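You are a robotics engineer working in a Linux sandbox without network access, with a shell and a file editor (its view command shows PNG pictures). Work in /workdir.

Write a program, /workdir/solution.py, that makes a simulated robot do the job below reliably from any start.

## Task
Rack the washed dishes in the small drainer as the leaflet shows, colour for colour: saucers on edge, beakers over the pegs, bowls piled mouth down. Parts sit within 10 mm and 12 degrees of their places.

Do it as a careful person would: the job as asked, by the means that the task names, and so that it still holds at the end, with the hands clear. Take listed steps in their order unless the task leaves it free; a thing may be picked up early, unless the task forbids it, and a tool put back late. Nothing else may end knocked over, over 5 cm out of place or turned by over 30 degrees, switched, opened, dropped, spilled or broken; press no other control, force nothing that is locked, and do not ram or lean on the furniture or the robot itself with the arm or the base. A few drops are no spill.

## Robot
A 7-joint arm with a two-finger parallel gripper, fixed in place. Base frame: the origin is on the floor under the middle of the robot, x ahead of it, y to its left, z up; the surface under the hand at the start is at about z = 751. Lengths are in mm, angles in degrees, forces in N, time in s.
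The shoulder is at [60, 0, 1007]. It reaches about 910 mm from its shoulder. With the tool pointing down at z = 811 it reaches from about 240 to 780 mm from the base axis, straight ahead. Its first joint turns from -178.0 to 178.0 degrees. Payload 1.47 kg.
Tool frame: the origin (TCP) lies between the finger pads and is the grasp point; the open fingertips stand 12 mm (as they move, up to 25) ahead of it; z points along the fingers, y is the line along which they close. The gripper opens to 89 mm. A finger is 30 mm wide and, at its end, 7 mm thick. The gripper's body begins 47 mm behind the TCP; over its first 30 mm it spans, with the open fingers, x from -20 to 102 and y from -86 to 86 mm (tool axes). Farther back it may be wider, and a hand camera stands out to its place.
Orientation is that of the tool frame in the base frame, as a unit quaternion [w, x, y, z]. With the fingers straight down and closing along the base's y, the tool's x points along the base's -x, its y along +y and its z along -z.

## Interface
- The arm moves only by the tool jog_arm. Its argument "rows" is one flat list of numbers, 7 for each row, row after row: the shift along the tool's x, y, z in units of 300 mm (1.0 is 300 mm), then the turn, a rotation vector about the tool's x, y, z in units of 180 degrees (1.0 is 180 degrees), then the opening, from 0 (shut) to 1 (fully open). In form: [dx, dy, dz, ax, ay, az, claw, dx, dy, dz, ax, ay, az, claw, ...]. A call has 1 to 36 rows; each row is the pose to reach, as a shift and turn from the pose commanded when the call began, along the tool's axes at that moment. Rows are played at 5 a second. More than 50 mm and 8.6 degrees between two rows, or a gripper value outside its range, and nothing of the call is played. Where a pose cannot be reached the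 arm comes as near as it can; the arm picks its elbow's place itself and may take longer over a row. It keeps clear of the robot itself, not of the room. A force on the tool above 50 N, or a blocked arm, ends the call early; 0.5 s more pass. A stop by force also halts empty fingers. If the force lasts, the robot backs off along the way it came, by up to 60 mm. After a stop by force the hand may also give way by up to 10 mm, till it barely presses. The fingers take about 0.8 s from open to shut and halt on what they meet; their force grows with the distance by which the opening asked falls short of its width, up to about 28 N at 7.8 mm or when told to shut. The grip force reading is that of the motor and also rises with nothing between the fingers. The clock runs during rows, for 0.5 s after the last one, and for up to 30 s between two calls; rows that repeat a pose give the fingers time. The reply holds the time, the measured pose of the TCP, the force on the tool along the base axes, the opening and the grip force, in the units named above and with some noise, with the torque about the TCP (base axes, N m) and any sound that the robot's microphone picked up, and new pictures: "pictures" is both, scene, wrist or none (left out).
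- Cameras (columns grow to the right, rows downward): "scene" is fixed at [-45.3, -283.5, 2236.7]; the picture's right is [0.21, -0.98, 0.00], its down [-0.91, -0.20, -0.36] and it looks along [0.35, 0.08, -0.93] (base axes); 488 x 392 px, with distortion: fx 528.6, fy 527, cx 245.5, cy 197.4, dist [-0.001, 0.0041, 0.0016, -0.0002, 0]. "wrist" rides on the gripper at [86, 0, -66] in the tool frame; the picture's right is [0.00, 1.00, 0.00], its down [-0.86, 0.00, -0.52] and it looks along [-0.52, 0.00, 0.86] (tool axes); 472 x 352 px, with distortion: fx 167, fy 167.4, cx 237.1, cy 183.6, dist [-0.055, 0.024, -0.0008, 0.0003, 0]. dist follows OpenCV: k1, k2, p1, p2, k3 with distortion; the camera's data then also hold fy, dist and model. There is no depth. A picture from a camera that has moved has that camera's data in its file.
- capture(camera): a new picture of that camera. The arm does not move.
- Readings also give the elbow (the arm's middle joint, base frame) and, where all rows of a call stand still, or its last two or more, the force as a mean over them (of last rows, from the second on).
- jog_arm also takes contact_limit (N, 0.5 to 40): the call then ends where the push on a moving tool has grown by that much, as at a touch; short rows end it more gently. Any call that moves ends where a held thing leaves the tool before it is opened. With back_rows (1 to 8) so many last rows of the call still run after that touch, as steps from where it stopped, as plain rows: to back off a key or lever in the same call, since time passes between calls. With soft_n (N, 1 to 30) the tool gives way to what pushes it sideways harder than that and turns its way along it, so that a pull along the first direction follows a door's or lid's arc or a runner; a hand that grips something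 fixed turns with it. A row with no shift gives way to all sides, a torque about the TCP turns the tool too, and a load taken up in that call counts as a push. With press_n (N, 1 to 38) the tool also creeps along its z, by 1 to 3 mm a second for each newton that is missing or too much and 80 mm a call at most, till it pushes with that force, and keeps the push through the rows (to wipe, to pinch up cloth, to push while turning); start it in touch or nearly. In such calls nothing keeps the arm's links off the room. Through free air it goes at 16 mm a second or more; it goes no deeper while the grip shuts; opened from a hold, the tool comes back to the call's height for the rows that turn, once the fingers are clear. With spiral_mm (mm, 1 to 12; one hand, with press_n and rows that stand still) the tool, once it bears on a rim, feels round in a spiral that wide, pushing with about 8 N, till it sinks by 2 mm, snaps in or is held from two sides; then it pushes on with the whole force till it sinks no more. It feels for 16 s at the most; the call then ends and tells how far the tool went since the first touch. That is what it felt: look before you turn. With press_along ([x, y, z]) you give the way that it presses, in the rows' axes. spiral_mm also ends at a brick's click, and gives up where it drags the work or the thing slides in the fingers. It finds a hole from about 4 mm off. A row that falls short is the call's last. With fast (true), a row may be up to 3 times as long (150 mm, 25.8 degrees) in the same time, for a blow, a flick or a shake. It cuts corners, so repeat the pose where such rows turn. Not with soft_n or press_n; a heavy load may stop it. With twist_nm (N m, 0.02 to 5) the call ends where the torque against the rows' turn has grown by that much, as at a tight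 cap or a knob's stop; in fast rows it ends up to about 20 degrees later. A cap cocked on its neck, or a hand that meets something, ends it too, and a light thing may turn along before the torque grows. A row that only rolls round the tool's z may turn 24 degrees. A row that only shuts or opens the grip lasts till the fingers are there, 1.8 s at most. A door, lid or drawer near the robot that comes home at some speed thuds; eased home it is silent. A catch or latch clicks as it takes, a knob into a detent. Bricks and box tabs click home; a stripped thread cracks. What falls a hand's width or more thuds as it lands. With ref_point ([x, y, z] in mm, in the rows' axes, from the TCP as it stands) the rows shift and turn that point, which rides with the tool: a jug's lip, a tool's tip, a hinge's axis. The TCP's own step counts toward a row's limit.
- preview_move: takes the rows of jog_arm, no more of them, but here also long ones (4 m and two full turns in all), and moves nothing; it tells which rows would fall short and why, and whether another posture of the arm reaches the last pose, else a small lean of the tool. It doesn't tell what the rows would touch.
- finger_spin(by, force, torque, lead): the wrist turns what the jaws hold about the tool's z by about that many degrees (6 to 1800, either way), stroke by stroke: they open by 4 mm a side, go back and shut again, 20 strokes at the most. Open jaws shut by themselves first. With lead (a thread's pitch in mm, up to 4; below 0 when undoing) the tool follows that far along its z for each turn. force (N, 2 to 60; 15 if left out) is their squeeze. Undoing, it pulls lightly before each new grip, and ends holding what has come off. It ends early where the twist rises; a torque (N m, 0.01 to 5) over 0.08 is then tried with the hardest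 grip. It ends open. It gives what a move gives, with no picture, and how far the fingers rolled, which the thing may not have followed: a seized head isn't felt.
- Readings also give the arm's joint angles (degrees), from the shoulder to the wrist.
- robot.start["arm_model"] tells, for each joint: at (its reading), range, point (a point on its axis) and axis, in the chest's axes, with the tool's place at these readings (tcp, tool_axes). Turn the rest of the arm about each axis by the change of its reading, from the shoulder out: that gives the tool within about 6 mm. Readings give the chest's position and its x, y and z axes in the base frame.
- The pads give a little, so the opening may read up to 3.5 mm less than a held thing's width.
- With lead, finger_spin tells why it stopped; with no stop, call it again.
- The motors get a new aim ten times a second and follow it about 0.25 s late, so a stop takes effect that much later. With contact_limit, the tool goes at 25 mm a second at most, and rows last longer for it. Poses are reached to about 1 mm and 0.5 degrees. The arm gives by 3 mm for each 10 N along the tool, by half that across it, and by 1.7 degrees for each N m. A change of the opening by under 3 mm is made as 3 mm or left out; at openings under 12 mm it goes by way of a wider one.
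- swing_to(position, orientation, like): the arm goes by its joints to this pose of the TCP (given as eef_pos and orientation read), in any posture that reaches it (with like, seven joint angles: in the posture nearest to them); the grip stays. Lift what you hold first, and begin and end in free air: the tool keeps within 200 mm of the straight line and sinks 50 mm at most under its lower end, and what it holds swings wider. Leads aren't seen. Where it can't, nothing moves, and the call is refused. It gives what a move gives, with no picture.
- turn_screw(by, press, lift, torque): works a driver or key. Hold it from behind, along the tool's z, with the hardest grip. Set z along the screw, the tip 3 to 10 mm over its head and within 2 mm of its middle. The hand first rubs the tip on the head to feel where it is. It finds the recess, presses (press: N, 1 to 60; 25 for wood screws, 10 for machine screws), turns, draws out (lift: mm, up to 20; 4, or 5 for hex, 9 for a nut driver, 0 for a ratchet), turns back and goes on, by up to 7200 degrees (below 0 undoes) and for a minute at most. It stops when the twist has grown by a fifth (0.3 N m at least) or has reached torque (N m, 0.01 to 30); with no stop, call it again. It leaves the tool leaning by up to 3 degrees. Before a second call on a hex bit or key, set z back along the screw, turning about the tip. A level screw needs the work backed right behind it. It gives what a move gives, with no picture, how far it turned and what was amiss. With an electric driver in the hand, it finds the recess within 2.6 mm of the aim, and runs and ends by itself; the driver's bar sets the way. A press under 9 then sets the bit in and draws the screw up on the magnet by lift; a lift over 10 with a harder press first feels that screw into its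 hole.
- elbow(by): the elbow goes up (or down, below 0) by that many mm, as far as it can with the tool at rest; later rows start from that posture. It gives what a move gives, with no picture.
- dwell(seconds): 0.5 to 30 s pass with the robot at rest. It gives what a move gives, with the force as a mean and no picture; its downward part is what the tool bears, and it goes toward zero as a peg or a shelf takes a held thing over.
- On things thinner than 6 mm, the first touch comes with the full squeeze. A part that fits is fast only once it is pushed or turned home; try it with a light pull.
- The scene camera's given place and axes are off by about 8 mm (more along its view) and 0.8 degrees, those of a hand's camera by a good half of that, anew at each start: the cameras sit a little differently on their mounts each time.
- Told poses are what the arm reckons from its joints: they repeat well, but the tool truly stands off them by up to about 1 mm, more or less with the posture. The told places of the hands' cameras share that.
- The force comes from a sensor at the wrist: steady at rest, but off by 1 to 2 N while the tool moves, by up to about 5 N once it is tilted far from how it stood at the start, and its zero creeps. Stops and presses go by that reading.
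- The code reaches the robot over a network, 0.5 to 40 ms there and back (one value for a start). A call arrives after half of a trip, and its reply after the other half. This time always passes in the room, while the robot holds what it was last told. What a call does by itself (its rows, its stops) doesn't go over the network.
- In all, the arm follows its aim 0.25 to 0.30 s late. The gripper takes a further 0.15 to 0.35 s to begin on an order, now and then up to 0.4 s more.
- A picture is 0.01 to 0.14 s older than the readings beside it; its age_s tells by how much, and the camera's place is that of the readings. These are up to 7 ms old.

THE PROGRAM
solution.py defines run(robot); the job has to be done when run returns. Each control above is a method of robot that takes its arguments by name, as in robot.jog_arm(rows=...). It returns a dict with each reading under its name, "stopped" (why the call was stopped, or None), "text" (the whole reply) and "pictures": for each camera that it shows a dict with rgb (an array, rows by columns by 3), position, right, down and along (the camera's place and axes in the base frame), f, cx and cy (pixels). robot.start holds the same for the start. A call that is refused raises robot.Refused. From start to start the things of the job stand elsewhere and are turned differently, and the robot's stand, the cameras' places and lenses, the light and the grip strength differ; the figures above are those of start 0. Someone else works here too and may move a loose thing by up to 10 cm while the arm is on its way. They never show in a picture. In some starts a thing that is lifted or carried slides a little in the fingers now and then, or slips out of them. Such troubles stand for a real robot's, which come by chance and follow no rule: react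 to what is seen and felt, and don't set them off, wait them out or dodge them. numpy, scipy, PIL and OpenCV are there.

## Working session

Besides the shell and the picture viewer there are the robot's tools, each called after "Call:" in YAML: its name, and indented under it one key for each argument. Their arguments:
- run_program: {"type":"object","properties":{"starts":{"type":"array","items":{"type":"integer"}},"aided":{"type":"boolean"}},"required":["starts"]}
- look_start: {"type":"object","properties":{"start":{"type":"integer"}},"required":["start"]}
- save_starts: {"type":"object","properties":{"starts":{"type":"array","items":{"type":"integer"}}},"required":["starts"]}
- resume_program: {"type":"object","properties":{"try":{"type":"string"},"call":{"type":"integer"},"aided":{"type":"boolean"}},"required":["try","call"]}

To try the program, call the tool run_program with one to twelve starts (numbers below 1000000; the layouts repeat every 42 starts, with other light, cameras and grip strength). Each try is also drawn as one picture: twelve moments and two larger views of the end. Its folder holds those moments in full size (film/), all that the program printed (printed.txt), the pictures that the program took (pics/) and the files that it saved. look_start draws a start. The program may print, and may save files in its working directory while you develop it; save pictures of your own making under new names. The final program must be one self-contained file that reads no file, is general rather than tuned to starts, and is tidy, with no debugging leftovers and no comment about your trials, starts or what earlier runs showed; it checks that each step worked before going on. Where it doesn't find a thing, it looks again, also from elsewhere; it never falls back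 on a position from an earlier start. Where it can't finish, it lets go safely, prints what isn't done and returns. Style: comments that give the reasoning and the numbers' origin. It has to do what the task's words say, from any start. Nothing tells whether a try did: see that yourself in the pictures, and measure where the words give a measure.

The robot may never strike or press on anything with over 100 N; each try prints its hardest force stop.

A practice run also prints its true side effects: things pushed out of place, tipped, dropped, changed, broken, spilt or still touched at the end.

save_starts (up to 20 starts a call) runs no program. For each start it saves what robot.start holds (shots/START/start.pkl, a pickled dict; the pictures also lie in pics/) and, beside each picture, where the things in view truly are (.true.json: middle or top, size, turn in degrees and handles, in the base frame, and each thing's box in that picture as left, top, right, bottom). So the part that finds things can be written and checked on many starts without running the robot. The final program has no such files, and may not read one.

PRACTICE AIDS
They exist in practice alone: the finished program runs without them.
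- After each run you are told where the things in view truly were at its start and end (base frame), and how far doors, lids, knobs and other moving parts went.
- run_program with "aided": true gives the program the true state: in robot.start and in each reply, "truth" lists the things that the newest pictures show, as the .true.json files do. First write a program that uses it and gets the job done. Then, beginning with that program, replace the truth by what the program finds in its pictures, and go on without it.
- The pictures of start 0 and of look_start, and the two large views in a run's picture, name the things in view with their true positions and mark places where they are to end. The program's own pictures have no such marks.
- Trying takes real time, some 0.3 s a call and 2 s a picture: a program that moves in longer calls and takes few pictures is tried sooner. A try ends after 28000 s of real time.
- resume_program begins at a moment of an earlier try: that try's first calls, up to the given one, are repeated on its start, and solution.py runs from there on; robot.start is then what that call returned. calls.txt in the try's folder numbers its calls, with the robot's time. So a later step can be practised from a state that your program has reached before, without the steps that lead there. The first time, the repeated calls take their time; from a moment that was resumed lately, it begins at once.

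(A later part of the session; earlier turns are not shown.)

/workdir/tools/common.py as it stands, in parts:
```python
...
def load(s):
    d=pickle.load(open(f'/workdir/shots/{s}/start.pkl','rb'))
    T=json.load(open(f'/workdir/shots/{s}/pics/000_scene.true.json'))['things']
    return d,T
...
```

View /workdir/v/leaf.png

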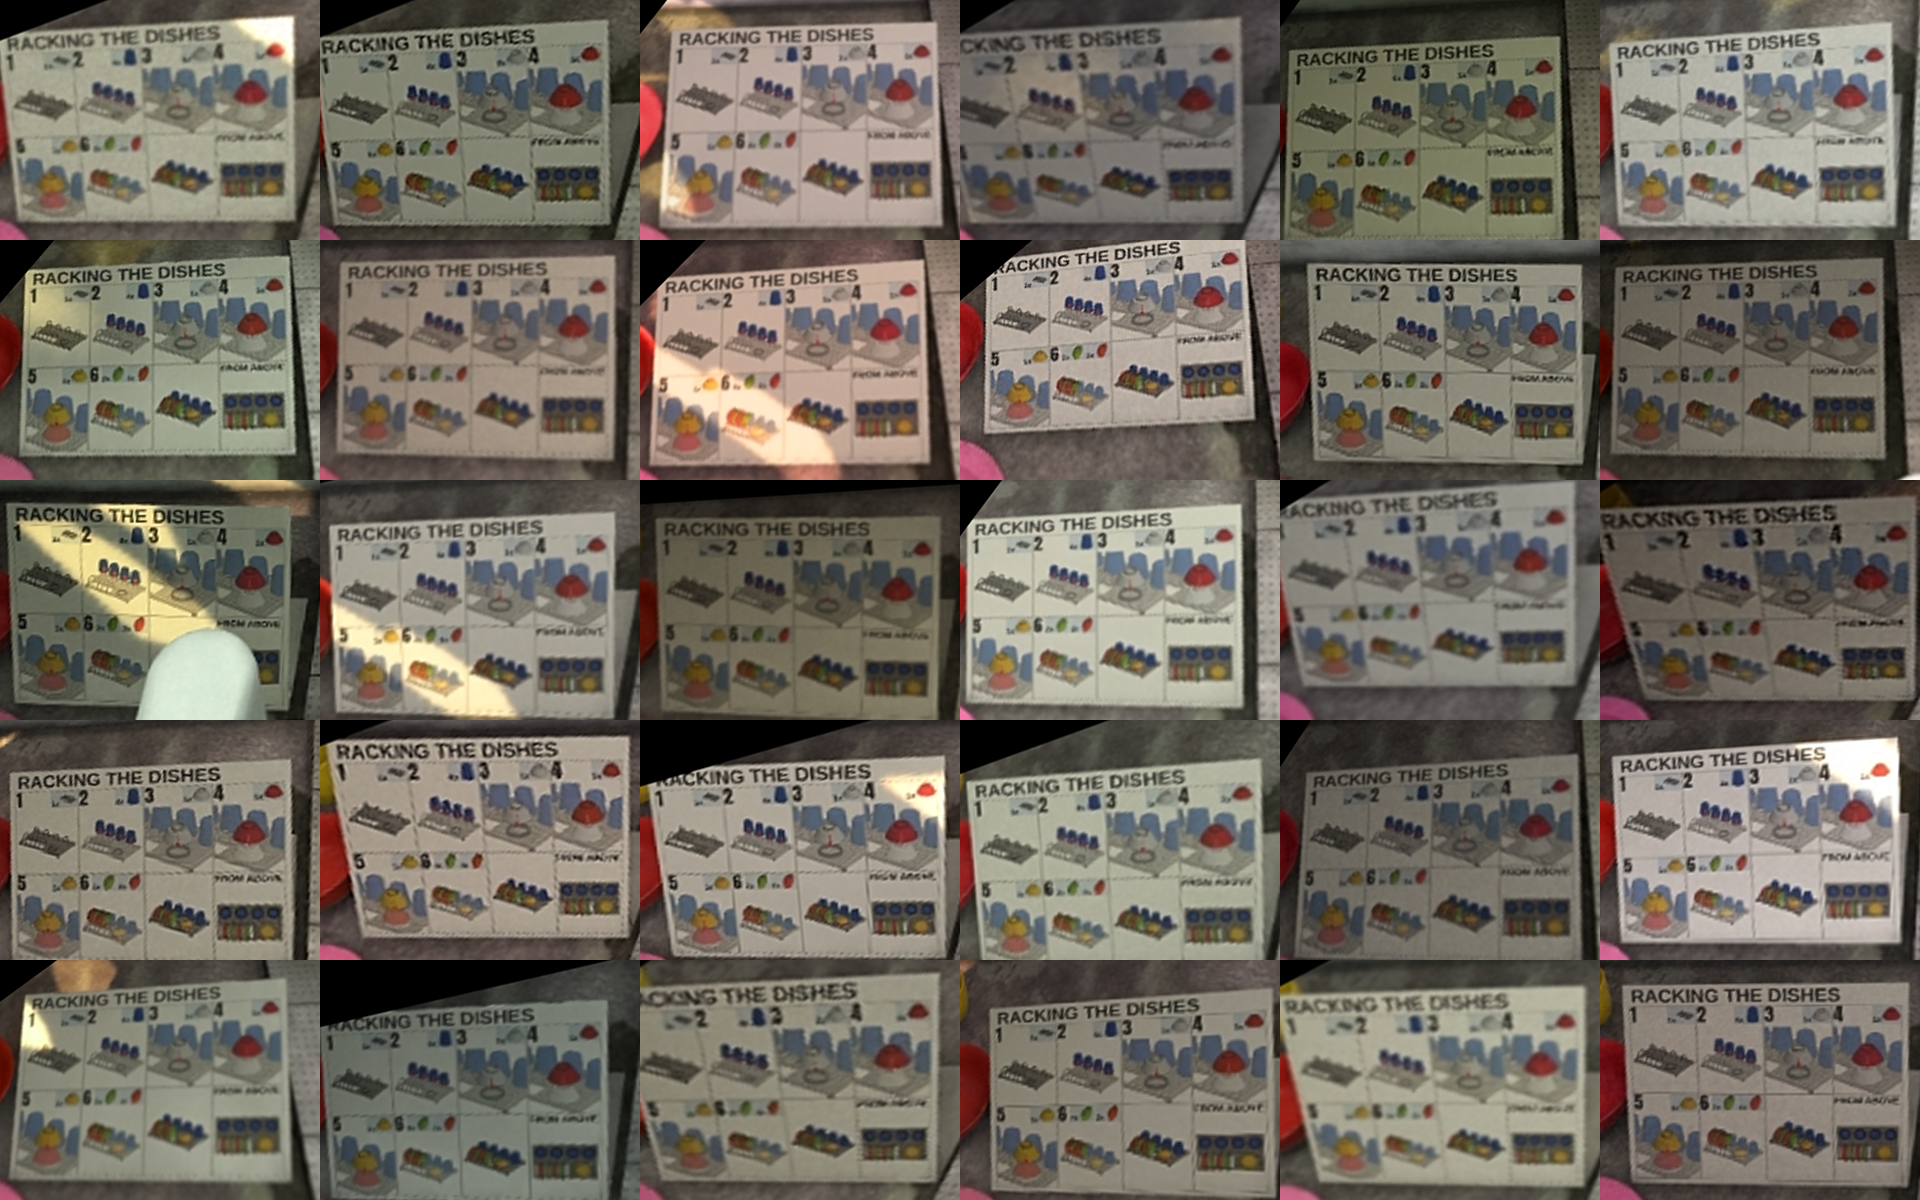

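```bash
cd /workdir; cat > tools/xlib.py <<'E'
import numpy as np, pickle, cv2
from scipy.spatial.transform import Rotation as Rot
def q2R(q): return Rot.from_quat([q[1],q[2],q[3],q[0]]).as_matrix()
def rot(axis,deg): 
    a=np.array(axis,float);return Rot.from_rotvec(a/np.linalg.norm(a)*np.radians(deg)).as_matrix()
def unit(v): v=np.array(v,float);return v/np.linalg.norm(v)
def frame(z,x):
    z=unit(z);x=unit(np.array(x,float)-z*np.dot(x,z));return np.c_[x,np.cross(z,x),z]
class Arm:
    def __init__(s,robot):
        s.r=robot;s.last=robot.start;s.sync();s.g=min(1,s.last['finger_gap']/88.9);s.log=[]
    def sync(s): s.p=np.array(s.last['eef_pos'],float);s.R=q2R(s.last['orientation'])
    def go(s,p=None,R=None,g=None,step=40,ang=7,hold=0,show=True,**kw):
        p=s.p if p is None else np.array(p,float);R=s.R if R is None else R
        if g is not None: s.g=g
        p0,R0=s.p.copy(),s.R.copy()
        rv=Rot.from_matrix(R0.T@R).as_rotvec()
        n=max(1,int(np.ceil(max(np.linalg.norm(p-p0)/step,np.degrees(np.linalg.norm(rv))/ang))))
        P=[(p0+(p-p0)*k/n,R0@Rot.from_rotvec(rv*k/n).as_matrix()) for k in range(1,n+1)]
        P+=[P[-1]]*hold
        return s.play(P,show,**kw)
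    def play(s,P,show=True,**kw):
        while P:
            c,P=P[:36],P[36:]
            rows=[]
            for pp,RR in c: rows+=list(s.R.T@(pp-s.p)/300)+list(Rot.from_matrix(s.R.T@RR).as_rotvec()/np.pi)+[s.g]
            s.last=s.r.jog_arm(rows=[float(x) for x in rows],**kw)
            s.p,s.R=c[-1]
            e=np.array(s.last['eef_pos'])-s.p
            if show: print('go',s.last['time_s'],s.p.round(1),'err',e.round(1),np.degrees(Rot.from_matrix(s.R.T@q2R(s.last['orientation'])).as_rotvec()).round(1),'F',s.last['contact_force'],s.last['moment'],'gap',s.last['finger_gap'],s.last['finger_force'],'J',np.round(s.last['joint angles']).astype(int),s.last['stopped'])
            if s.last['stopped']:
                s.sync();break
        return s.last
    def pic(s,name,cam='wrist'):
        r=s.r.capture(camera=cam)
        r=dict(r);r['name']=name;r['last']={k:v for k,v in s.last.items() if k!='pictures'};s.log.append(r);return r
    def save(s): pickle.dump(s.log,open('log.pkl','wb'))
def dframe(T):
    dr=[t for t in T if 'drainer' in t['name']][0]
    return rot([0,0,1],dr['yaw']),np.array([dr['centre'][0],dr['centre'][1],dr['foot_top_z'][0]])
E
cat > tools/x1.py <<'E'
def run(robot):
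    A=Arm(robot);T=robot.start['truth']
    if isinstance(T,dict): print(T.keys());T=T['things']
    D,o=dframe(T)
    W=lambda *v: D@np.array(v,float)+o
    F=lambda z,x: D@frame(z,x)
    dn=F([0,0,-1],[0,-1,0])
    A.go(W(0,60,260),dn);r=A.pic('dr0');print(r['text']);print(r.keys());print(A.last['text'])
    A.go(W(0,40,150));A.pic('dr1')
    A.go(W(-70,0,125));A.pic('dr2')
    A.go(W(90,0,125));A.pic('dr3')
    A.go(W(90,130,125));A.pic('dr4')
    A.go(W(-70,130,125));A.pic('dr5')
    A.go(W(-330,80,200));A.pic('sa0')
    A.go(W(-260,0,90));A.pic('sa1')
    A.go(W(-300,200,250));A.pic('lf0')
    R=F([0,0.5,-0.85],[0,-1,0])
    A.go(W(-350,290,270),R);A.pic('lf1')
    A.go(W(-230,290,190),R);A.pic('lf2')
    A.go(W(-330,290,190),R);A.pic('lf3')
    A.go(W(-420,290,190),R);A.pic('lf4')
    A.go(W(-300,150,260),dn)
    A.go(W(330,80,220));A.pic('tr0')
    A.go(W(330,-20,140));A.pic('tr1')
    A.go(W(330,170,140));A.pic('tr2')
    A.go(W(330,80,260));A.pic('sc','scene')
    A.save()
E
cat tools/xlib.py tools/x1.py > solution.py
```

```text
(no output)
```

Call:
run_program:
  starts: [7]
  aided: true

```text
start 7: the program ran to its end; ended at 30 s after 35 calls; force stops 0; side effects: none; picture: runs/004_start7/film.png
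truly, at the start (base frame, mm): small steel drainer middle [412.0, 268.0, 787.0], turned -50.0 degrees; orange saucer middle [126.0, 551.0, 759.0], turned -50.0 degrees; green saucer middle [215.0, 443.0, 759.0], turned -10.0 degrees; orange saucer middle [329.0, 538.0, 759.0], turned 30.0 degrees; green saucer middle [240.0, 645.0, 759.0], turned 70.0 degrees; blue beaker middle [691.0, 162.0, 786.0], turned -54.0 degrees; blue beaker middle [743.0, 91.0, 786.0], turned -29.0 degrees; blue beaker middle [795.0, 21.0, 786.0], turned -4.0 degrees; blue beaker middle [715.0, -39.0, 786.0], turned 21.0 degrees; white dip bowl middle [619.0, 74.0, 770.0], turned -54.0 degrees; red dip bowl middle [526.0, 21.0, 770.0], turned -54.0 degrees; yellow dip bowl middle [611.0, -83.0, 770.0], turned -54.0 degrees; cream tray middle [654.0, 26.0, 749.0], turned -54.0 degrees
truly, at the end (base frame, mm): small steel drainer middle [412.0, 268.0, 787.0], turned -50.0 degrees; orange saucer middle [126.0, 551.0, 759.0], turned -50.0 degrees; green saucer middle [215.0, 443.0, 759.0], turned -10.0 degrees; orange saucer middle [329.0, 538.0, 759.0], turned 30.0 degrees; green saucer middle [240.0, 645.0, 759.0], turned 70.0 degrees; blue beaker middle [691.0, 162.0, 786.0], turned -54.0 degrees; blue beaker middle [743.0, 91.0, 786.0], turned -29.0 degrees; blue beaker middle [795.0, 21.0, 786.0], turned -4.0 degrees; blue beaker middle [715.0, -39.0, 786.0], turned 21.0 degrees; white dip bowl middle [619.0, 74.0, 770.0], turned -54.0 degrees; red dip bowl middle [526.0, 21.0, 770.0], turned -54.0 degrees; yellow dip bowl middle [611.0, -83.0, 770.0], turned -54.0 degrees; cream tray middle [654.0, 26.0, 749.0], turned -54.0 degrees; blue scouring sponge middle [930.0, 62.0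, 752.0]
 [-0.1, 0.2, -0.1] [-0.04, -0.02, 0.0] gap 88.9 0.1 J [-62 -97  70 124  85 110 135] None
go 6.5 [469.9 199.1 868. ] err [ 0.4 -0.4  0.1] [-0.2 -0.1  0.2] F [0.1, 0.0, 0.2] [-0.02, 0.0, 0.0] gap 88.9 0.1 J [-83 -93  72 121  83 107 115] None
go 8.0 [569.4 282.6 868. ] err [ 0.7  0.1 -0.8] [ 0.  -0.1  0.2] F [0.0, 0.1, 0.2] [-0.02, -0.01, 0.0] gap 88.9 0.1 J [-99 -89  76  91  88 104 130] None
go 9.3 [466.6 405.2 868. ] err [ 0.4 -0.6 -0.1] [ 0.1 -0.2  0.4] F [0.4, -0.2, -0.6] [0.01, 0.04, 0.0] gap 88.9 0.0 J [-82 -90  74  94  89 105 145] None
go 11.3 [261.2 572.2 943. ] err [ 0.5  0.7 -0.2] [ 0.2 -0.2  0.4] F [-0.1, 0.1, 0.1] [-0.02, -0.02, 0.0] gap 88.9 0.1 J [-66 -84  68  78  88 112 175] None
go 12.6 [244.9 467.2 833. ] err [10.2 64.4 65.6] [-0.  -0.3  0.2] F [0.1, 0.0, -0.6] [-0.01, 0.01, 0.0] gap 88.9 0.1 J [-61 -98  62  94  96 118 169] None
go 13.9 [372.4 626.4 993. ] err [-74.5 -44.1 -40.6] [-0.2 -0.2 -0.2] F [0.0, 0.5, -0.3] [-0.07, 0.01, 0.0] gap 88.9 0.0 J [-74 -84  66  69  93 115 176] None
go 14.6 [ 409.2  722.5 1013. ] err [-109.5 -132.8  -59.2] [-0.3 27.9 -0.8] F [0.5, -0.1, 0.2] [0.0, 0.06, 0.01] gap 88.9 0.0 J [-73 -85  65  70  94 112 175] None
go 16.0 [486.3 630.6 933. ] err [-137.1 -156.1  -50.3] [-0.4 27.7 -1. ] F [-0.2, 0.3, -0.2] [-0.04, -0.03, -0.01] gap 88.9 0.0 J [-64 -94  70 101  91 108 155] None
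go 17.2 [422.  707.2 933. ] err [-138.2 -157.   -50.2] [-0.  27.9 -0.9] F [0.0, -0.2, 0.2] [0.02, -0.01, 0.0] gap 88.9 0.0 J [-62 -93  69  90  94 108 168] None
go 18.3 [364.2 776.1 933. ] err [-113.8 -188.1  -50.3] [-0.1 27.8 -0.9] F [-0.2, 0.2, -0.2] [-0.03, -0.03, 0.0] gap 88.9 0.0 J [-62 -92  70  83  94 107 175] None
go 20.0 [ 334.1  594.2 1003. ] err [ -72.9 -156.9    7. ] [ 0.  27.7 -0.8] F [0.0, 0.5, 0.2] [-0.06, -0.03, 0.02] gap 88.9 0.0 J [-77 -73  70  70  71 141 161] None
go 24.5 [685.4  66.6 963. ] err [ -73.  -156.3   44. ] [-0.  27.8 -0.9] F [0.1, 0.1, -0.4] [-0.02, 0.03, 0.0] gap 88.9 0.0 J [-147  -68   85   55   46  115  103] None
go 26.6 [608.8   2.3 883. ] err [ -92.5 -175.9   99.6] [-0.  27.8 -0.8] F [0.0, 0.2, -0.4] [-0.03, 0.02, 0.0] gap 88.9 0.0 J [-134  -72   78   92   43  100   85] None
go 28.2 [754.3 124.5 883. ] err [-110.7 -189.2   10.9] [ 0.  28.  -0.7] F [-0.4, 0.1, -0.5] [-0.05, -0.04, 0.04] gap 88.9 0.0 J [-146  -77   91   57   52  108  110] None
go 29.8 [ 685.4   66.6 1003. ] err [ -59.3 -146.    39.3] [-0.  27.8 -0.8] F [0.3, 0.2, -0.3] [-0.02, 0.04, -0.01] gap 88.9 0.1 J [-161  -65   91   31   48  125  111] None
```

```bash
cd /workdir; ls runs/004_start7 runs/004_start7/pics | head -70; head -60 runs/004_start7/printed.txt; head runs/004_start7/calls.txt | cut -c1-300; cat > tools/j0.py <<'E'
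from common import *
for s in range(30):
    d,T=load(s);print(s,d['joint angles'],d['elbow'],d['orientation'])
E
python3 tools/j0.py
```

```text
runs/004_start7:
calls.txt
film
film.png
log.pkl
pics
printed.txt
solution.py

runs/004_start7/pics:
000_scene.json
000_scene.png
000_wrist.json
000_wrist.png
002_wrist.json
002_wrist.png
004_wrist.json
004_wrist.png
007_wrist.json
007_wrist.png
009_wrist.json
009_wrist.png
011_wrist.json
011_wrist.png
013_wrist.json
013_wrist.png
016_wrist.json
016_wrist.png
018_wrist.json
018_wrist.png
020_wrist.json
020_wrist.png
022_wrist.json
022_wrist.png
024_wrist.json
024_wrist.png
027_wrist.json
027_wrist.png
029_wrist.json
029_wrist.png
033_wrist.json
033_wrist.png
035_wrist.json
035_wrist.png
037_wrist.json
037_wrist.png
040_scene.json
040_scene.png
go 2.8 [ 458.   306.6 1003. ] err [ 0.1  0.4 -0.8] [0.1 0.  0.2] F [0.0, -0.4, -0.2] [0.05, 0.0, 0.0] gap 88.9 0.0 J [-85 -82  60  98  77 118 131] None
taken
dict_keys(['stopped', 'text', 'taken', 'truth', 'pictures', 'name', 'last'])
time_s: 2.8
eef_pos: [458.1, 307.0, 1002.2]
orientation: [0.0, -0.34, 0.94, -0.001]
contact_force: [0.0, -0.4, -0.2]
moment: [0.05, 0.0, 0.0]
finger_gap: 88.9
finger_force: 0.0
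joint angles: [-85.2, -82.4, 60.0, 98.4, 76.7, 118.1, 131.3]
elbow: [80.8, 289.9, 1072.0]
joints allow a turn about the tool's z of: [40.0, -340.0]
chest position: [-0.1, 0.0, 1007.0]
chest axes: [[1.0, 0.0, 0.0], [0.0, 1.0, 0.0], [0.0, 0.0, 1.0]]
go 3.9 [442.6 293.7 893. ] err [ 0.4 -0.6 -0.6] [-0.  -0.3  0.2] F [-0.1, -0.1, -0.3] [0.02, -0.02, 0.0] gap 88.9 0.1 J [-77 -94  68 114  84 111 128] None
go 5.1 [367.  321.6 868. ] err [ 0.4 -0.8 -0.6] [-0.  -0.3  0.3] F [-0.1, 0.2, -0.1] [-0.04, -0.02, 0.0] gap 88.9 0.1 J [-62 -97  70 124  85 110 135] None
go 6.5 [469.9 199.1 868. ] err [ 0.4 -0.4  0.1] [-0.2 -0.1  0.2] F [0.1, 0.0, 0.2] [-0.02, 0.0, 0.0] gap 88.9 0.1 J [-83 -93  72 121  83 107 115] None
go 8.0 [569.4 282.6 868. ] err [ 0.7  0.1 -0.8] [ 0.  -0.1  0.2] F [0.0, 0.1, 0.2] [-0.02, -0.01, 0.0] gap 88.9 0.1 J [-99 -89  76  91  88 104 130] None
go 9.3 [466.6 405.2 868. ] err [ 0.4 -0.6 -0.1] [ 0.1 -0.2  0.4] F [0.4, -0.2, -0.6] [0.01, 0.04, 0.0] gap 88.9 0.0 J [-82 -90  74  94  89 105 145] None
go 11.3 [261.2 572.2 943. ] err [ 0.5  0.7 -0.2] [ 0.2 -0.2  0.4] F [-0.1, 0.1, 0.1] [-0.02, -0.02, 0.0] gap 88.9 0.1 J [-66 -84  68  78  88 112 175] None
go 12.6 [244.9 467.2 833. ] err [10.2 64.4 65.6] [-0.  -0.3  0.2] F [0.1, 0.0, -0.6] [-0.01, 0.01, 0.0] gap 88.9 0.1 J [-61 -98  62  94  96 118 169] None
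go 13.9 [372.4 626.4 993. ] err [-74.5 -44.1 -40.6] [-0.2 -0.2 -0.2] F [0.0, 0.5, -0.3] [-0.07, 0.01, 0.0] gap 88.9 0.0 J [-74 -84  66  69  93 115 176] None
go 14.6 [ 409.2  722.5 1013. ] err [-109.5 -132.8  -59.2] [-0.3 27.9 -0.8] F [0.5, -0.1, 0.2] [0.0, 0.06, 0.01] gap 88.9 0.0 J [-73 -85  65  70  94 112 175] None
go 16.0 [486.3 630.6 933. ] err [-137.1 -156.1  -50.3] [-0.4 27.7 -1. ] F [-0.2, 0.3, -0.2] [-0.04, -0.03, -0.01] gap 88.9 0.0 J [-64 -94  70 101  91 108 155] None
go 17.2 [422.  707.2 933. ] err [-138.2 -157.   -50.2] [-0.  27.9 -0.9] F [0.0, -0.2, 0.2] [0.02, -0.01, 0.0] gap 88.9 0.0 J [-62 -93  69  90  94 108 168] None
go 18.3 [364.2 776.1 933. ] err [-113.8 -188.1  -50.3] [-0.1 27.8 -0.9] F [-0.2, 0.2, -0.2] [-0.03, -0.03, 0.0] gap 88.9 0.0 J [-62 -92  70  83  94 107 175] None
go 20.0 [ 334.1  594.2 1003. ] err [ -72.9 -156.9    7. ] [ 0.  27.7 -0.8] F [0.0, 0.5, 0.2] [-0.06, -0.03, 0.02] gap 88.9 0.0 J [-77 -73  70  70  71 141 161] None
go 24.5 [685.4  66.6 963. ] err [ -73.  -156.3   44. ] [-0.  27.8 -0.9] F [0.1, 0.1, -0.4] [-0.02, 0.03, 0.0] gap 88.9 0.0 J [-147  -68   85   55   46  115  103] None
go 26.6 [608.8   2.3 883. ] err [ -92.5 -175.9   99.6] [-0.  27.8 -0.8] F [0.0, 0.2, -0.4] [-0.03, 0.02, 0.0] gap 88.9 0.0 J [-134  -72   78   92   43  100   85] None
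go 28.2 [754.3 124.5 883. ] err [-110.7 -189.2   10.9] [ 0.  28.  -0.7] F [-0.4, 0.1, -0.5] [-0.05, -0.04, 0.04] gap 88.9 0.0 J [-146  -77   91   57   52  108  110] None
go 29.8 [ 685.4   66.6 1003. ] err [ -59.3 -146.    39.3] [-0.  27.8 -0.8] F [0.3, 0.2, -0.3] [-0.02, 0.04, -0.01] gap 88.9 0.1 J [-161  -65   91   31   48  125  111] None
1 2.8 s jog_arm
2 2.8 s capture
3 3.9 s jog_arm
4 3.9 s capture
5 5.1 s jog_arm
6 5.1 s capture
7 6.5 s jog_arm
8 6.5 s capture
9 8.0 s jog_arm
10 8.0 s capture
0 [-52.2, -13.2, -0.5, 121.7, -0.1, 71.5, 127.3] [49.9, 11.9, 1304.0] [0.0, 0.0, 1.0, 0.0]
1 [52.3, 3.5, 0.2, 92.7, 0.0, 83.7, -127.4] [102.9, 56.1, 1296.1] [0.0, 0.0, 1.0, 0.0]
2 [-51.3, -9.5, -0.2, 107.9, -0.1, 81.6, 128.5] [62.0, -3.1, 1305.0] [-0.001, -0.001, 1.0, 0.0]
3 [50.8, 3.9, 0.8, 88.8, -0.1, 87.2, -128.4] [104.9, 56.9, 1296.0] [0.001, -0.001, 1.0, 0.001]
4 [-33.9, 1.0, -2.6, 105.0, 0.0, 73.9, 143.5] [106.0, -33.8, 1299.1] [0.0, 0.0, 1.0, -0.001]
5 [85.9, -41.1, -62.9, 119.6, -36.1, 83.5, -145.3] [94.0, -177.0, 1244.0] [0.001, 0.0, 1.0, 0.0]
6 [59.1, -13.7, 1.5, 115.3, 0.4, 78.4, -119.6] [49.0, -15.0, 1304.0] [0.0, 0.0, 1.0, 0.0]
7 [-107.2, -70.6, 45.3, 122.6, 46.5, 112.5, 113.0] [173.8, 241.0, 1139.0] [0.0, -0.002, 1.0, 0.001]
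8 [86.1, -23.4, -0.2, 133.2, -0.1, 70.1, -94.1] [55.8, -68.1, 1296.9] [0.0, 0.0, 1.0, 0.0]
9 [104.1, -5.3, 1.4, 104.1, 0.1, 81.2, -74.6] [52.9, 23.9, 1303.9] [0.0, 0.0, 1.0, 0.0]
10 [42.6, 2.0, 1.7, 103.7, -0.1, 74.3, -135.8] [105.2, 43.1, 1298.0] [0.0, 0.0, 1.0, 0.0]
11 [32.0, 1.4, 4.4, 107.9, -0.1, 70.7, -143.5] [108.0, 34.9, 1299.1] [0.0, 0.0, 1.0, 0.0]
12 [42.2, 2.0, 1.7, 96.9, 0.0, 81.0, -136.1] [105.1, 43.0, 1298.1] [0.0, 0.0, 1.0, 0.001]
13 [-98.4, -62.6, 46.7, 120.0, 42.6, 107.3, 122.9] [133.0, 235.3, 1174.1] [0.0, -0.001, 1.0, 0.0]
14 [79.8, -41.9, -53.6, 114.1, -32.6, 93.3, -147.6] [71.0, -177.0, 1246.0] [0.001, 0.0, 1.0, 0.0]
15 [31.4, 1.0, 2.8, 106.8, -0.1, 72.2, -145.8] [107.9, 32.0, 1299.2] [0.0, 0.0, 1.0, 0.0]
16 [94.7, -3.1, 0.7, 107.1, 0.1, 76.0, -84.6] [56.1, 36.0, 1302.0] [0.0, 0.0, 1.0, 0.0]
17 [71.4, -28.5, -40.6, 128.0, -18.7, 75.1, -140.6] [59.0, -110.1, 1284.0] [0.0, 0.0, 1.0, 0.001]
18 [74.4, -16.3, -0.7, 124.1, -0.2, 72.2, -106.2] [51.9, -31.0, 1303.2] [0.0, 0.0, 1.0, 0.0]
19 [-51.7, -15.3, -0.3, 123.6, -0.1, 71.7, 127.9] [43.1, 21.0, 1303.0] [0.0, -0.001, 1.0, 0.0]
20 [88.0, 4.9, 0.3, 102.0, 0.0, 73.1, -91.7] [61.7, 76.9, 1294.0] [0.0, -0.001, 1.0, -0.001]
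21 [51.0, 0.6, 1.6, 93.8, 0.0, 85.5, -127.3] [93.9, 44.0, 1299.1] [0.0, 0.001, 1.0, 0.0]
22 [91.7, -0.8, 0.2, 106.4, 0.0, 74.5, -87.9] [58.0, 48.0, 1301.1] [0.0, 0.002, 1.0, -0.001]
23 [87.9, -32.5, -58.6, 106.6, -27.3, 91.5, -147.0] [100.1, -136.0, 1269.2] [0.0, 0.0, 1.0, 0.001]
24 [63.9, -16.4, 3.6, 119.2, 1.1, 77.1, -112.9] [43.0, -26.8, 1303.1] [0.0, -0.001, 1.0, 0.0]
25 [47.3, -0.9, 0.5, 107.0, 0.0, 74.0, -132.1] [91.9, 35.1, 1300.9] [-0.001, 0.001, 1.0, -0.001]
26 [55.4, -18.4, -35.6, 118.9, -10.8, 76.4, -156.2] [56.0, -60.1, 1299.0] [0.0, 0.001, 1.0, 0.001]
27 [71.9, 0.7, 1.8, 100.5, 0.0, 78.8, -106.3] [75.9, 54.2, 1299.1] [0.0, 0.0, 1.0, 0.0]
28 [85.7, -18.9, 0.0, 122.1, 0.0, 76.8, -94.3] [56.9, -44.9, 1301.0] [0.0, 0.0, 1.0, 0.0]
29 [67.5, -34.4, -31.8, 123.0, -17.4, 87.3, -138.7] [36.1, -129.1, 1273.9] [0.0, 0.0, 1.0, 0.0]
```

View /workdir/runs/004_start7/film.png

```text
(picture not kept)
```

```bash
cd /workdir; cat > tools/grid.py <<'E'
import sys,cv2,numpy as np
out,cols,scale=sys.argv[1],int(sys.argv[2]),float(sys.argv[3])
ims=[cv2.imread(f) for f in sys.argv[4:]]
h,w=ims[0].shape[:2];h=int(h*scale);w=int(w*scale)
ims=[cv2.resize(i,(w,h),interpolation=cv2.INTER_CUBIC if scale>1 else cv2.INTER_AREA) for i in ims]
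for i,f in zip(ims,sys.argv[4:]): cv2.putText(i,f.split('/')[-1][:-4],(3,12),0,0.45,(0,255,255),1)
while len(ims)%cols: ims.append(ims[0]*0)
cv2.imwrite(out,np.vstack([np.hstack(ims[i:i+cols]) for i in range(0,len(ims),cols)]))
E
cd runs/004_start7/pics; python3 /workdir/tools/grid.py /workdir/v/a.png 2 2 00[479]_wrist.png 013_wrist.png
```

```text
(no output)
```

View /workdir/v/a.png

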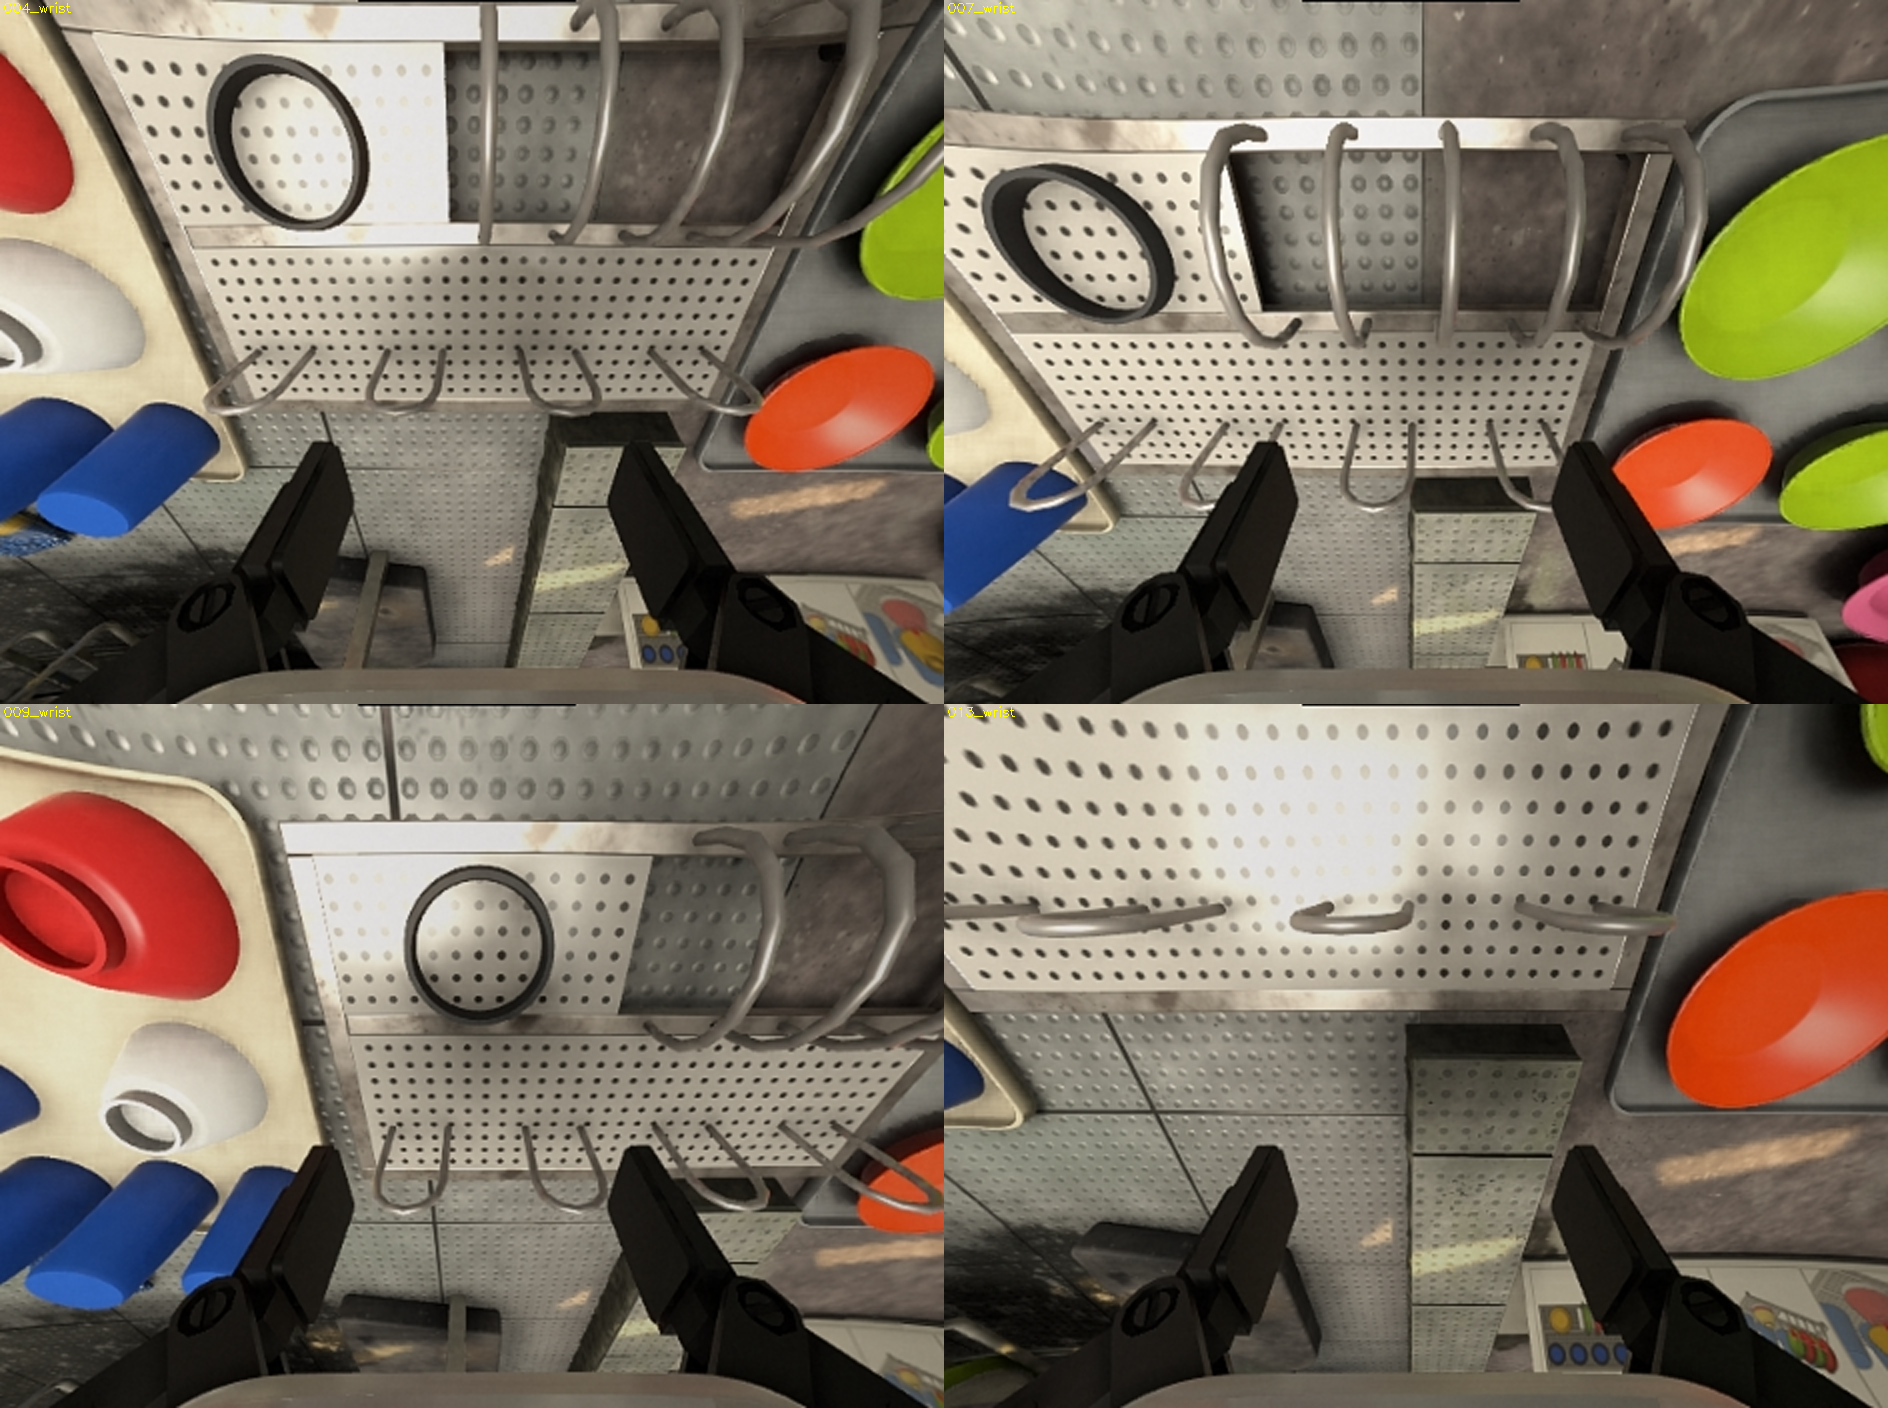

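```bash
cd /workdir; cat >> tools/xlib.py <<'E'
class Kin:
    def __init__(s,st):
        m=st['arm_model'];C=np.array(st['chest axes']).T;c=np.array(st['chest position'])
        s.at=np.array(m['at']);s.rng=np.array(m['range'])
        s.pt=np.array(m['point'])@C.T+c;s.ax=np.array(m['axis'])@C.T;s.ax/=np.linalg.norm(s.ax,axis=1)[:,None]
        s.tcp=C@np.array(m['tcp'])+c;s.R=C@np.array(m['tool_axes']).T
    def fk(s,q):
        R=np.eye(3);t=np.zeros(3);P=[];A=[]
        Rs=Rot.from_rotvec(s.ax*np.radians(q-s.at)[:,None]).as_matrix()
        for i in range(7):
            P.append(R@s.pt[i]+t);A.append(R@s.ax[i])
            t=R@(s.pt[i]-Rs[i]@s.pt[i])+t;R=R@Rs[i]
        return R@s.tcp+t,R@s.R,np.array(P),np.array(A)
    def ik(s,p,R,q0,fix3=True):
        q=np.array(q0,float)
        for it in range(100):
            pp,RR,P,A=s.fk(q)
            e=np.r_[(p-pp)/300,Rot.from_matrix(R@RR.T).as_rotvec()]
            if np.linalg.norm(e)<1e-4: return q,True
            J=np.vstack([np.cross(A,pp-P).T/300,A.T])
            if fix3: J[:,2]=0
            d=J.T@np.linalg.solve(J@J.T+1e-3*np.eye(6),e)
            q+=np.degrees(d)*min(1,0.3/np.abs(d).max())
        return q,False
    def canon(s,p,R):
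        h=np.degrees(np.arctan2(p[1],p[0]-60))
        best=None
        for j7 in (-120,0,120):
            q,ok=s.ik(p,R,[h,10,0,100,0,70,j7])
            q[6]=(q[6]+180)%360-180
            if ok: return q
        return q
def swing(A,K,p,R):
    q=K.canon(p,R);x=Rot.from_matrix(R).as_quat()
    A.last=A.r.swing_to(position=[float(v) for v in p],orientation=[float(x[3]),*map(float,x[:3])],like=[float(v) for v in q]);A.sync()
    print('swing',q.round(),A.last['text'])
E
python3 - <<'E'
import re
s=open('/workdir/tools/xlib.py').read()
s=s.replace("""            if s.last['stopped']:
                s.sync();break""","""            if s.last['stopped'] or np.linalg.norm(e)>8:
                print(s.last['text']);s.sync();break""")
open('/workdir/tools/xlib.py','w').write(s)
E
cat > tools/x1.py <<'E'
def run(robot):
    A=Arm(robot);T=robot.start['truth'];K=Kin(robot.start)
    D,o=dframe(T)
    W=lambda *v: D@np.array(v,float)+o
    F=lambda z,x: D@frame(z,x)
    dn=F([0,0,-1],[0,-1,0])
    A.go(W(-330,80,200),dn);A.pic('sa0')
    A.go(W(-260,0,90));A.pic('sa1')
    A.go(W(-300,200,250));A.pic('lf0')
    R=F([0,0.5,-0.85],[0,-1,0])
    A.go(W(-350,290,270),R);A.pic('lf1')
    A.go(W(-230,290,190),R);A.pic('lf2')
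    A.go(W(-330,290,190),R);A.pic('lf3')
    A.go(W(-420,290,190),R);A.pic('lf4')
    A.go(W(-300,150,260),dn)
    up=F([0,0,-1],[0,1,0])
    swing(A,K,W(0,-40,280),up);A.pic('d0')
    A.go(W(0,-40,150));A.pic('d1')
    A.go(W(-80,-40,125));A.pic('d2')
    A.go(W(80,-40,125));A.pic('d3')
    A.go(W(0,0,140),F([0,0,-1],[1,0,0]));A.pic('d4')
    A.go(W(0,0,140),F([0,0,-1],[0,1,0]))
    A.go(W(0,0,140),F([0,0,-1],[-1,0,0]));A.pic('d5')
    A.go(W(330,0,220),up);A.pic('tr0')
    A.go(W(330,-80,140));A.pic('tr1')
    A.go(W(330,50,140));A.pic('tr2')
    A.go(W(330,-130,80),F([0,0,-1],[1,-1,0]));A.pic('tr3')
    A.go(W(330,-170,50),F([0,0,-1],[0,-1,0]));A.pic('tr4')
    A.go(W(330,-170,260));A.pic('sc','scene')
    A.save()
E
cat tools/xlib.py tools/x1.py > solution.py
```

```text
(no output)
```

Call:
run_program:
  starts: [11]
  aided: true

```text
start 11: the program ran to its end; ended at 46 s after 40 calls; force stops 0; side effects: none; picture: runs/005_start11/film.png
truly, at the start (base frame, mm): small steel drainer middle [399.0, 118.0, 798.0], turned -82.0 degrees; orange saucer middle [303.0, 509.0, 770.0], turned -82.0 degrees; green saucer middle [323.0, 370.0, 770.0], turned -42.0 degrees; orange saucer middle [470.0, 391.0, 770.0], turned -2.0 degrees; green saucer middle [450.0, 530.0, 770.0], turned 38.0 degrees; blue beaker middle [567.0, -112.0, 796.0], turned -79.0 degrees; blue beaker middle [583.0, -198.0, 796.0], turned -54.0 degrees; blue beaker middle [600.0, -285.0, 796.0], turned -29.0 degrees; blue beaker middle [501.0, -303.0, 796.0], turned -4.0 degrees; white dip bowl middle [464.0, -160.0, 780.0], turned -79.0 degrees; red dip bowl middle [358.0, -168.0, 780.0], turned -79.0 degrees; yellow dip bowl middle [388.0, -298.0,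 780.0], turned -79.0 degrees; grey tray middle [387.0, 450.0, 760.0], turned -82.0 degrees
truly, at the end (base frame, mm): small steel drainer middle [399.0, 118.0, 798.0], turned -82.0 degrees; orange saucer middle [303.0, 509.0, 770.0], turned -82.0 degrees; green saucer middle [323.0, 370.0, 770.0], turned -42.0 degrees; orange saucer middle [470.0, 391.0, 770.0], turned -2.0 degrees; green saucer middle [450.0, 530.0, 770.0], turned 38.0 degrees; blue beaker middle [567.0, -112.0, 796.0], turned -79.0 degrees; blue beaker middle [583.0, -198.0, 796.0], turned -54.0 degrees; blue beaker middle [600.0, -285.0, 796.0], turned -29.0 degrees; blue beaker middle [501.0, -303.0, 796.0], turned -4.0 degrees; white dip bowl middle [464.0, -160.0, 780.0], turned -79.0 degrees; red dip bowl middle [358.0, -168.0, 780.0], turned -79.0 degrees; yellow dip bowl middle [388.0, -298.0, 780.0], turned -79.0 degrees; cream tray middle [475.0, -219.0, 760.0], turned -79.0 degrees
04, 0.02] gap 88.8 0.0 J [  50   70    0   20  -21   67 -133] None
go 13.7 [ 505.8  436.  1013. ] err [ 0.2 -5.7 -0.9] [-0.1 -0.4 -0.1] F [-0.1, 0.3, -0.4] [-0.03, -0.01, 0.0] gap 88.8 0.1 J [  37   30   11   69   -6   81 -141] None
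swing [ 21. -31.   0. 135.  -0.  76.  13.] time_s: 17.4
eef_pos: [359.6, 112.5, 1033.5]
orientation: [-0.001, 0.998, 0.07, 0.0]
contact_force: [0.2, 0.2, 0.0]
moment: [-0.04, 0.03, 0.0]
finger_gap: 88.8
finger_force: 0.1
joint angles: [18.7, -31.3, 1.4, 134.8, 0.9, 76.4, 11.8]
elbow: [-42.2, -32.8, 1284.9]
chest position: [-0.0, 0.1, 1006.9]
chest axes: [[1.0, 0.0, 0.0], [0.0, 1.0, -0.0001], [0.0, 0.0001, 1.0]]
go 18.8 [359.4 112.4 903. ] err [-0.3 -0.  -0.2] [ 0.  -0.1  0. ] F [0.0, -0.1, 0.2] [0.02, -0.01, 0.0] gap 88.8 0.1 J [ 18 -25   2 152   1  53  12] None
go 20.1 [348.3 191.7 878. ] err [0.  0.3 0. ] [-0.1 -0.  -0.1] F [0.1, 0.0, 0.0] [0.0, 0.01, 0.0] gap 88.8 0.2 J [ 23 -17  10 150   4  47  22] None
go 21.4 [370.5  33.2 878. ] err [-0.1 -1.1  0. ] [ 0.2  0.1 -0.1] F [0.0, 0.1, 0.0] [-0.01, 0.0, -0.01] gap 88.8 0.0 J [ 13 -24  -8 156  -4  48   1] None
go 24.6 [399. 118. 893.] err [ 0.7 -0.8 -0.6] [-0.2  0.2  0.1] F [-0.2, 0.0, 0.2] [0.0, -0.03, 0.0] gap 88.8 0.1 J [  3 -16  16 146   5  50  97] None
go 27.8 [399. 118. 893.] err [-0.3 -0.7  0.2] [-0.2  0.1 -0.3] F [0.2, 0.0, 0.1] [0.0, 0.02, -0.01] gap 88.8 0.1 J [ 15 -16   4 146   1  49  10] None
go 30.9 [399. 118. 893.] err [-0.2 -0.3  0.1] [-0.1 -0.4 -0. ] F [-0.3, -0.1, 0.1] [0.02, -0.04, -0.01] gap 88.8 0.0 J [ 26 -16  -6 146  -3  50 -76] None
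go 34.8 [ 444.9 -208.8  973. ] err [-0.5  0.7  0.3] [-0.  -0.  -0.3] F [0.0, 0.2, 0.3] [-0.02, -0.01, 0.0] gap 88.8 0.1 J [ -4  -7 -24 123  -3  64 -34] None
go 36.7 [ 365.7 -219.9  893. ] err [-0.3 -0.7 -0.3] [-0.  -0.   0.2] F [-0.1, 0.0, 0.0] [0.0, -0.01, 0.0] gap 88.8 0.1 J [ -8 -14 -27 143  -8  50 -37] None
go 38.1 [ 494.4 -201.8  893. ] err [ 0.7 -0.9  0.2] [-0.1 -0.1  0.2] F [-0.1, 0.0, -0.2] [-0.01, -0.02, 0.0] gap 88.8 0.1 J [ -2   8 -23 121   4  52 -35] None
go 42.6 [ 316.2 -226.9  833. ] err [-0.3 -0.6 -0.2] [ 0.1 -0.1  0.2] F [0.0, 0.0, 0.0] [0.0, 0.01, 0.0] gap 88.8 0.1 J [-14 -12 -29 153  -9  38  93] None
go 44.6 [ 276.6 -232.4  803. ] err [-0.4 -0.6  0.3] [ 0.  -0.1 -0. ] F [-0.1, 0.0, 0.1] [-0.01, -0.01, 0.0] gap 88.8 0.2 J [-23 -11 -25 159  -9  31 131] None
go 46.4 [ 276.6 -232.4 1013. ] err [-0.8 -0.1  0. ] [ 0.2  0.  -0. ] F [0.0, 0.1, -0.3] [-0.01, -0.01, 0.0] gap 88.8 0.1 J [-25 -34 -18 138 -10  74 135] None
```

```bash
cd /workdir; head -40 runs/005_start11/printed.txt | cut -c1-250 | grep -v chest | head -24; cat > tools/show.py <<'E'
import sys,cv2,numpy as np,pickle
run,cols,scale=sys.argv[1],int(sys.argv[2]),float(sys.argv[3])
L={r['name']:r for r in pickle.load(open(run+'/log.pkl','rb'))}
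ims=[]
for n in sys.argv[4:]:
    f=n.endswith('!');n=n.rstrip('!')
    i=list(L[n]['pictures'].values())[0]['rgb'][:,:,::-1]
    if f: i=i[::-1,::-1]
    i=cv2.resize(np.ascontiguousarray(i),(int(472*scale),int(352*scale)),interpolation=cv2.INTER_CUBIC);cv2.putText(i,n,(3,12),0,0.45,(0,255,255),1);ims.append(i)
while len(ims)%cols: ims.append(ims[0]*0)
cv2.imwrite('/workdir/v/a.png',np.vstack([np.hstack(ims[i:i+cols]) for i in range(0,len(ims),cols)]))
E
python3 tools/show.py runs/005_start11 2 2 lf1! lf2! lf3! lf4!
```

```text
go 1.6 [432.3 455.9 953. ] err [0.2 0.3 0.5] [ 0.4 -0.1 -0. ] F [0.1, 0.1, 0.3] [-0.01, -0.02, 0.01] gap 88.8 0.0 J [  42   24   12   88   -6   69 -134] None
go 2.9 [362.8 375.5 843. ] err [0.3 0.4 0.9] [ 0.  -0.2 -0. ] F [-0.1, 0.3, 0.7] [-0.02, -0.03, -0.03] gap 88.8 0.0 J [  38   12   13  124   -4   44 -134] None
go 4.9 [ 555.3  442.9 1003. ] err [ 0.3 -0.4  0. ] [ 0.  0. -0.] F [-0.2, 0.0, -0.1] [0.0, -0.04, -0.01] gap 88.8 0.1 J [  38   46    8   45   -6   90 -144] None
go 6.4 [ 637.5  505.  1023. ] err [-0.2  0.3  0.9] [0.2 0.  0.1] F [-0.3, 0.1, 0.1] [-0.03, -0.03, -0.01] gap 88.8 0.0 J [  46   46    0   50  -21   60 -135] None
go 7.8 [654.2 386.1 943. ] err [-0.2  0.3  0.4] [-0.1 -0.  -0.1] F [-0.3, 0.2, 0.0] [-0.03, -0.01, 0.0] gap 88.8 0.0 J [  36   31    0   89  -24   35 -136] None
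go 9.7 [640.3 485.1 943. ] err [ 1.4 -0.7  0.3] [0. 0. 0.] F [-0.2, -0.1, 0.2] [-0.01, 0.01, 0.01] gap 88.8 0.1 J [  45   43   -2   68  -23   46 -131] None
go 11.9 [627.7 574.3 943. ] err [ 0.2 -6.1  0.3] [ 0.1 -0.1  0. ] F [0.1, -0.3, 0.1] [0.03, 0.04, 0.02] gap 88.8 0.0 J [  50   70    0   20  -21   67 -133] None
go 13.7 [ 505.8  436.  1013. ] err [ 0.2 -5.7 -0.9] [-0.1 -0.4 -0.1] F [-0.1, 0.3, -0.4] [-0.03, -0.01, 0.0] gap 88.8 0.1 J [  37   30   11   69   -6   81 -141] None
swing [ 21. -31.   0. 135.  -0.  76.  13.] time_s: 17.4
eef_pos: [359.6, 112.5, 1033.5]
orientation: [-0.001, 0.998, 0.07, 0.0]
contact_force: [0.2, 0.2, 0.0]
moment: [-0.04, 0.03, 0.0]
finger_gap: 88.8
finger_force: 0.1
joint angles: [18.7, -31.3, 1.4, 134.8, 0.9, 76.4, 11.8]
elbow: [-42.2, -32.8, 1284.9]
go 18.8 [359.4 112.4 903. ] err [-0.3 -0.  -0.2] [ 0.  -0.1  0. ] F [0.0, -0.1, 0.2] [0.02, -0.01, 0.0] gap 88.8 0.1 J [ 18 -25   2 152   1  53  12] None
go 20.1 [348.3 191.7 878. ] err [0.  0.3 0. ] [-0.1 -0.  -0.1] F [0.1, 0.0, 0.0] [0.0, 0.01, 0.0] gap 88.8 0.2 J [ 23 -17  10 150   4  47  22] None
go 21.4 [370.5  33.2 878. ] err [-0.1 -1.1  0. ] [ 0.2  0.1 -0.1] F [0.0, 0.1, 0.0] [-0.01, 0.0, -0.01] gap 88.8 0.0 J [ 13 -24  -8 156  -4  48   1] None
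go 24.6 [399. 118. 893.] err [ 0.7 -0.8 -0.6] [-0.2  0.2  0.1] F [-0.2, 0.0, 0.2] [0.0, -0.03, 0.0] gap 88.8 0.1 J [  3 -16  16 146   5  50  97] None
go 27.8 [399. 118. 893.] err [-0.3 -0.7  0.2] [-0.2  0.1 -0.3] F [0.2, 0.0, 0.1] [0.0, 0.02, -0.01] gap 88.8 0.1 J [ 15 -16   4 146   1  49  10] None
go 30.9 [399. 118. 893.] err [-0.2 -0.3  0.1] [-0.1 -0.4 -0. ] F [-0.3, -0.1, 0.1] [0.02, -0.04, -0.01] gap 88.8 0.0 J [ 26 -16  -6 146  -3  50 -76] None
go 34.8 [ 444.9 -208.8  973. ] err [-0.5  0.7  0.3] [-0.  -0.  -0.3] F [0.0, 0.2, 0.3] [-0.02, -0.01, 0.0] gap 88.8 0.1 J [ -4  -7 -24 123  -3  64 -34] None
```

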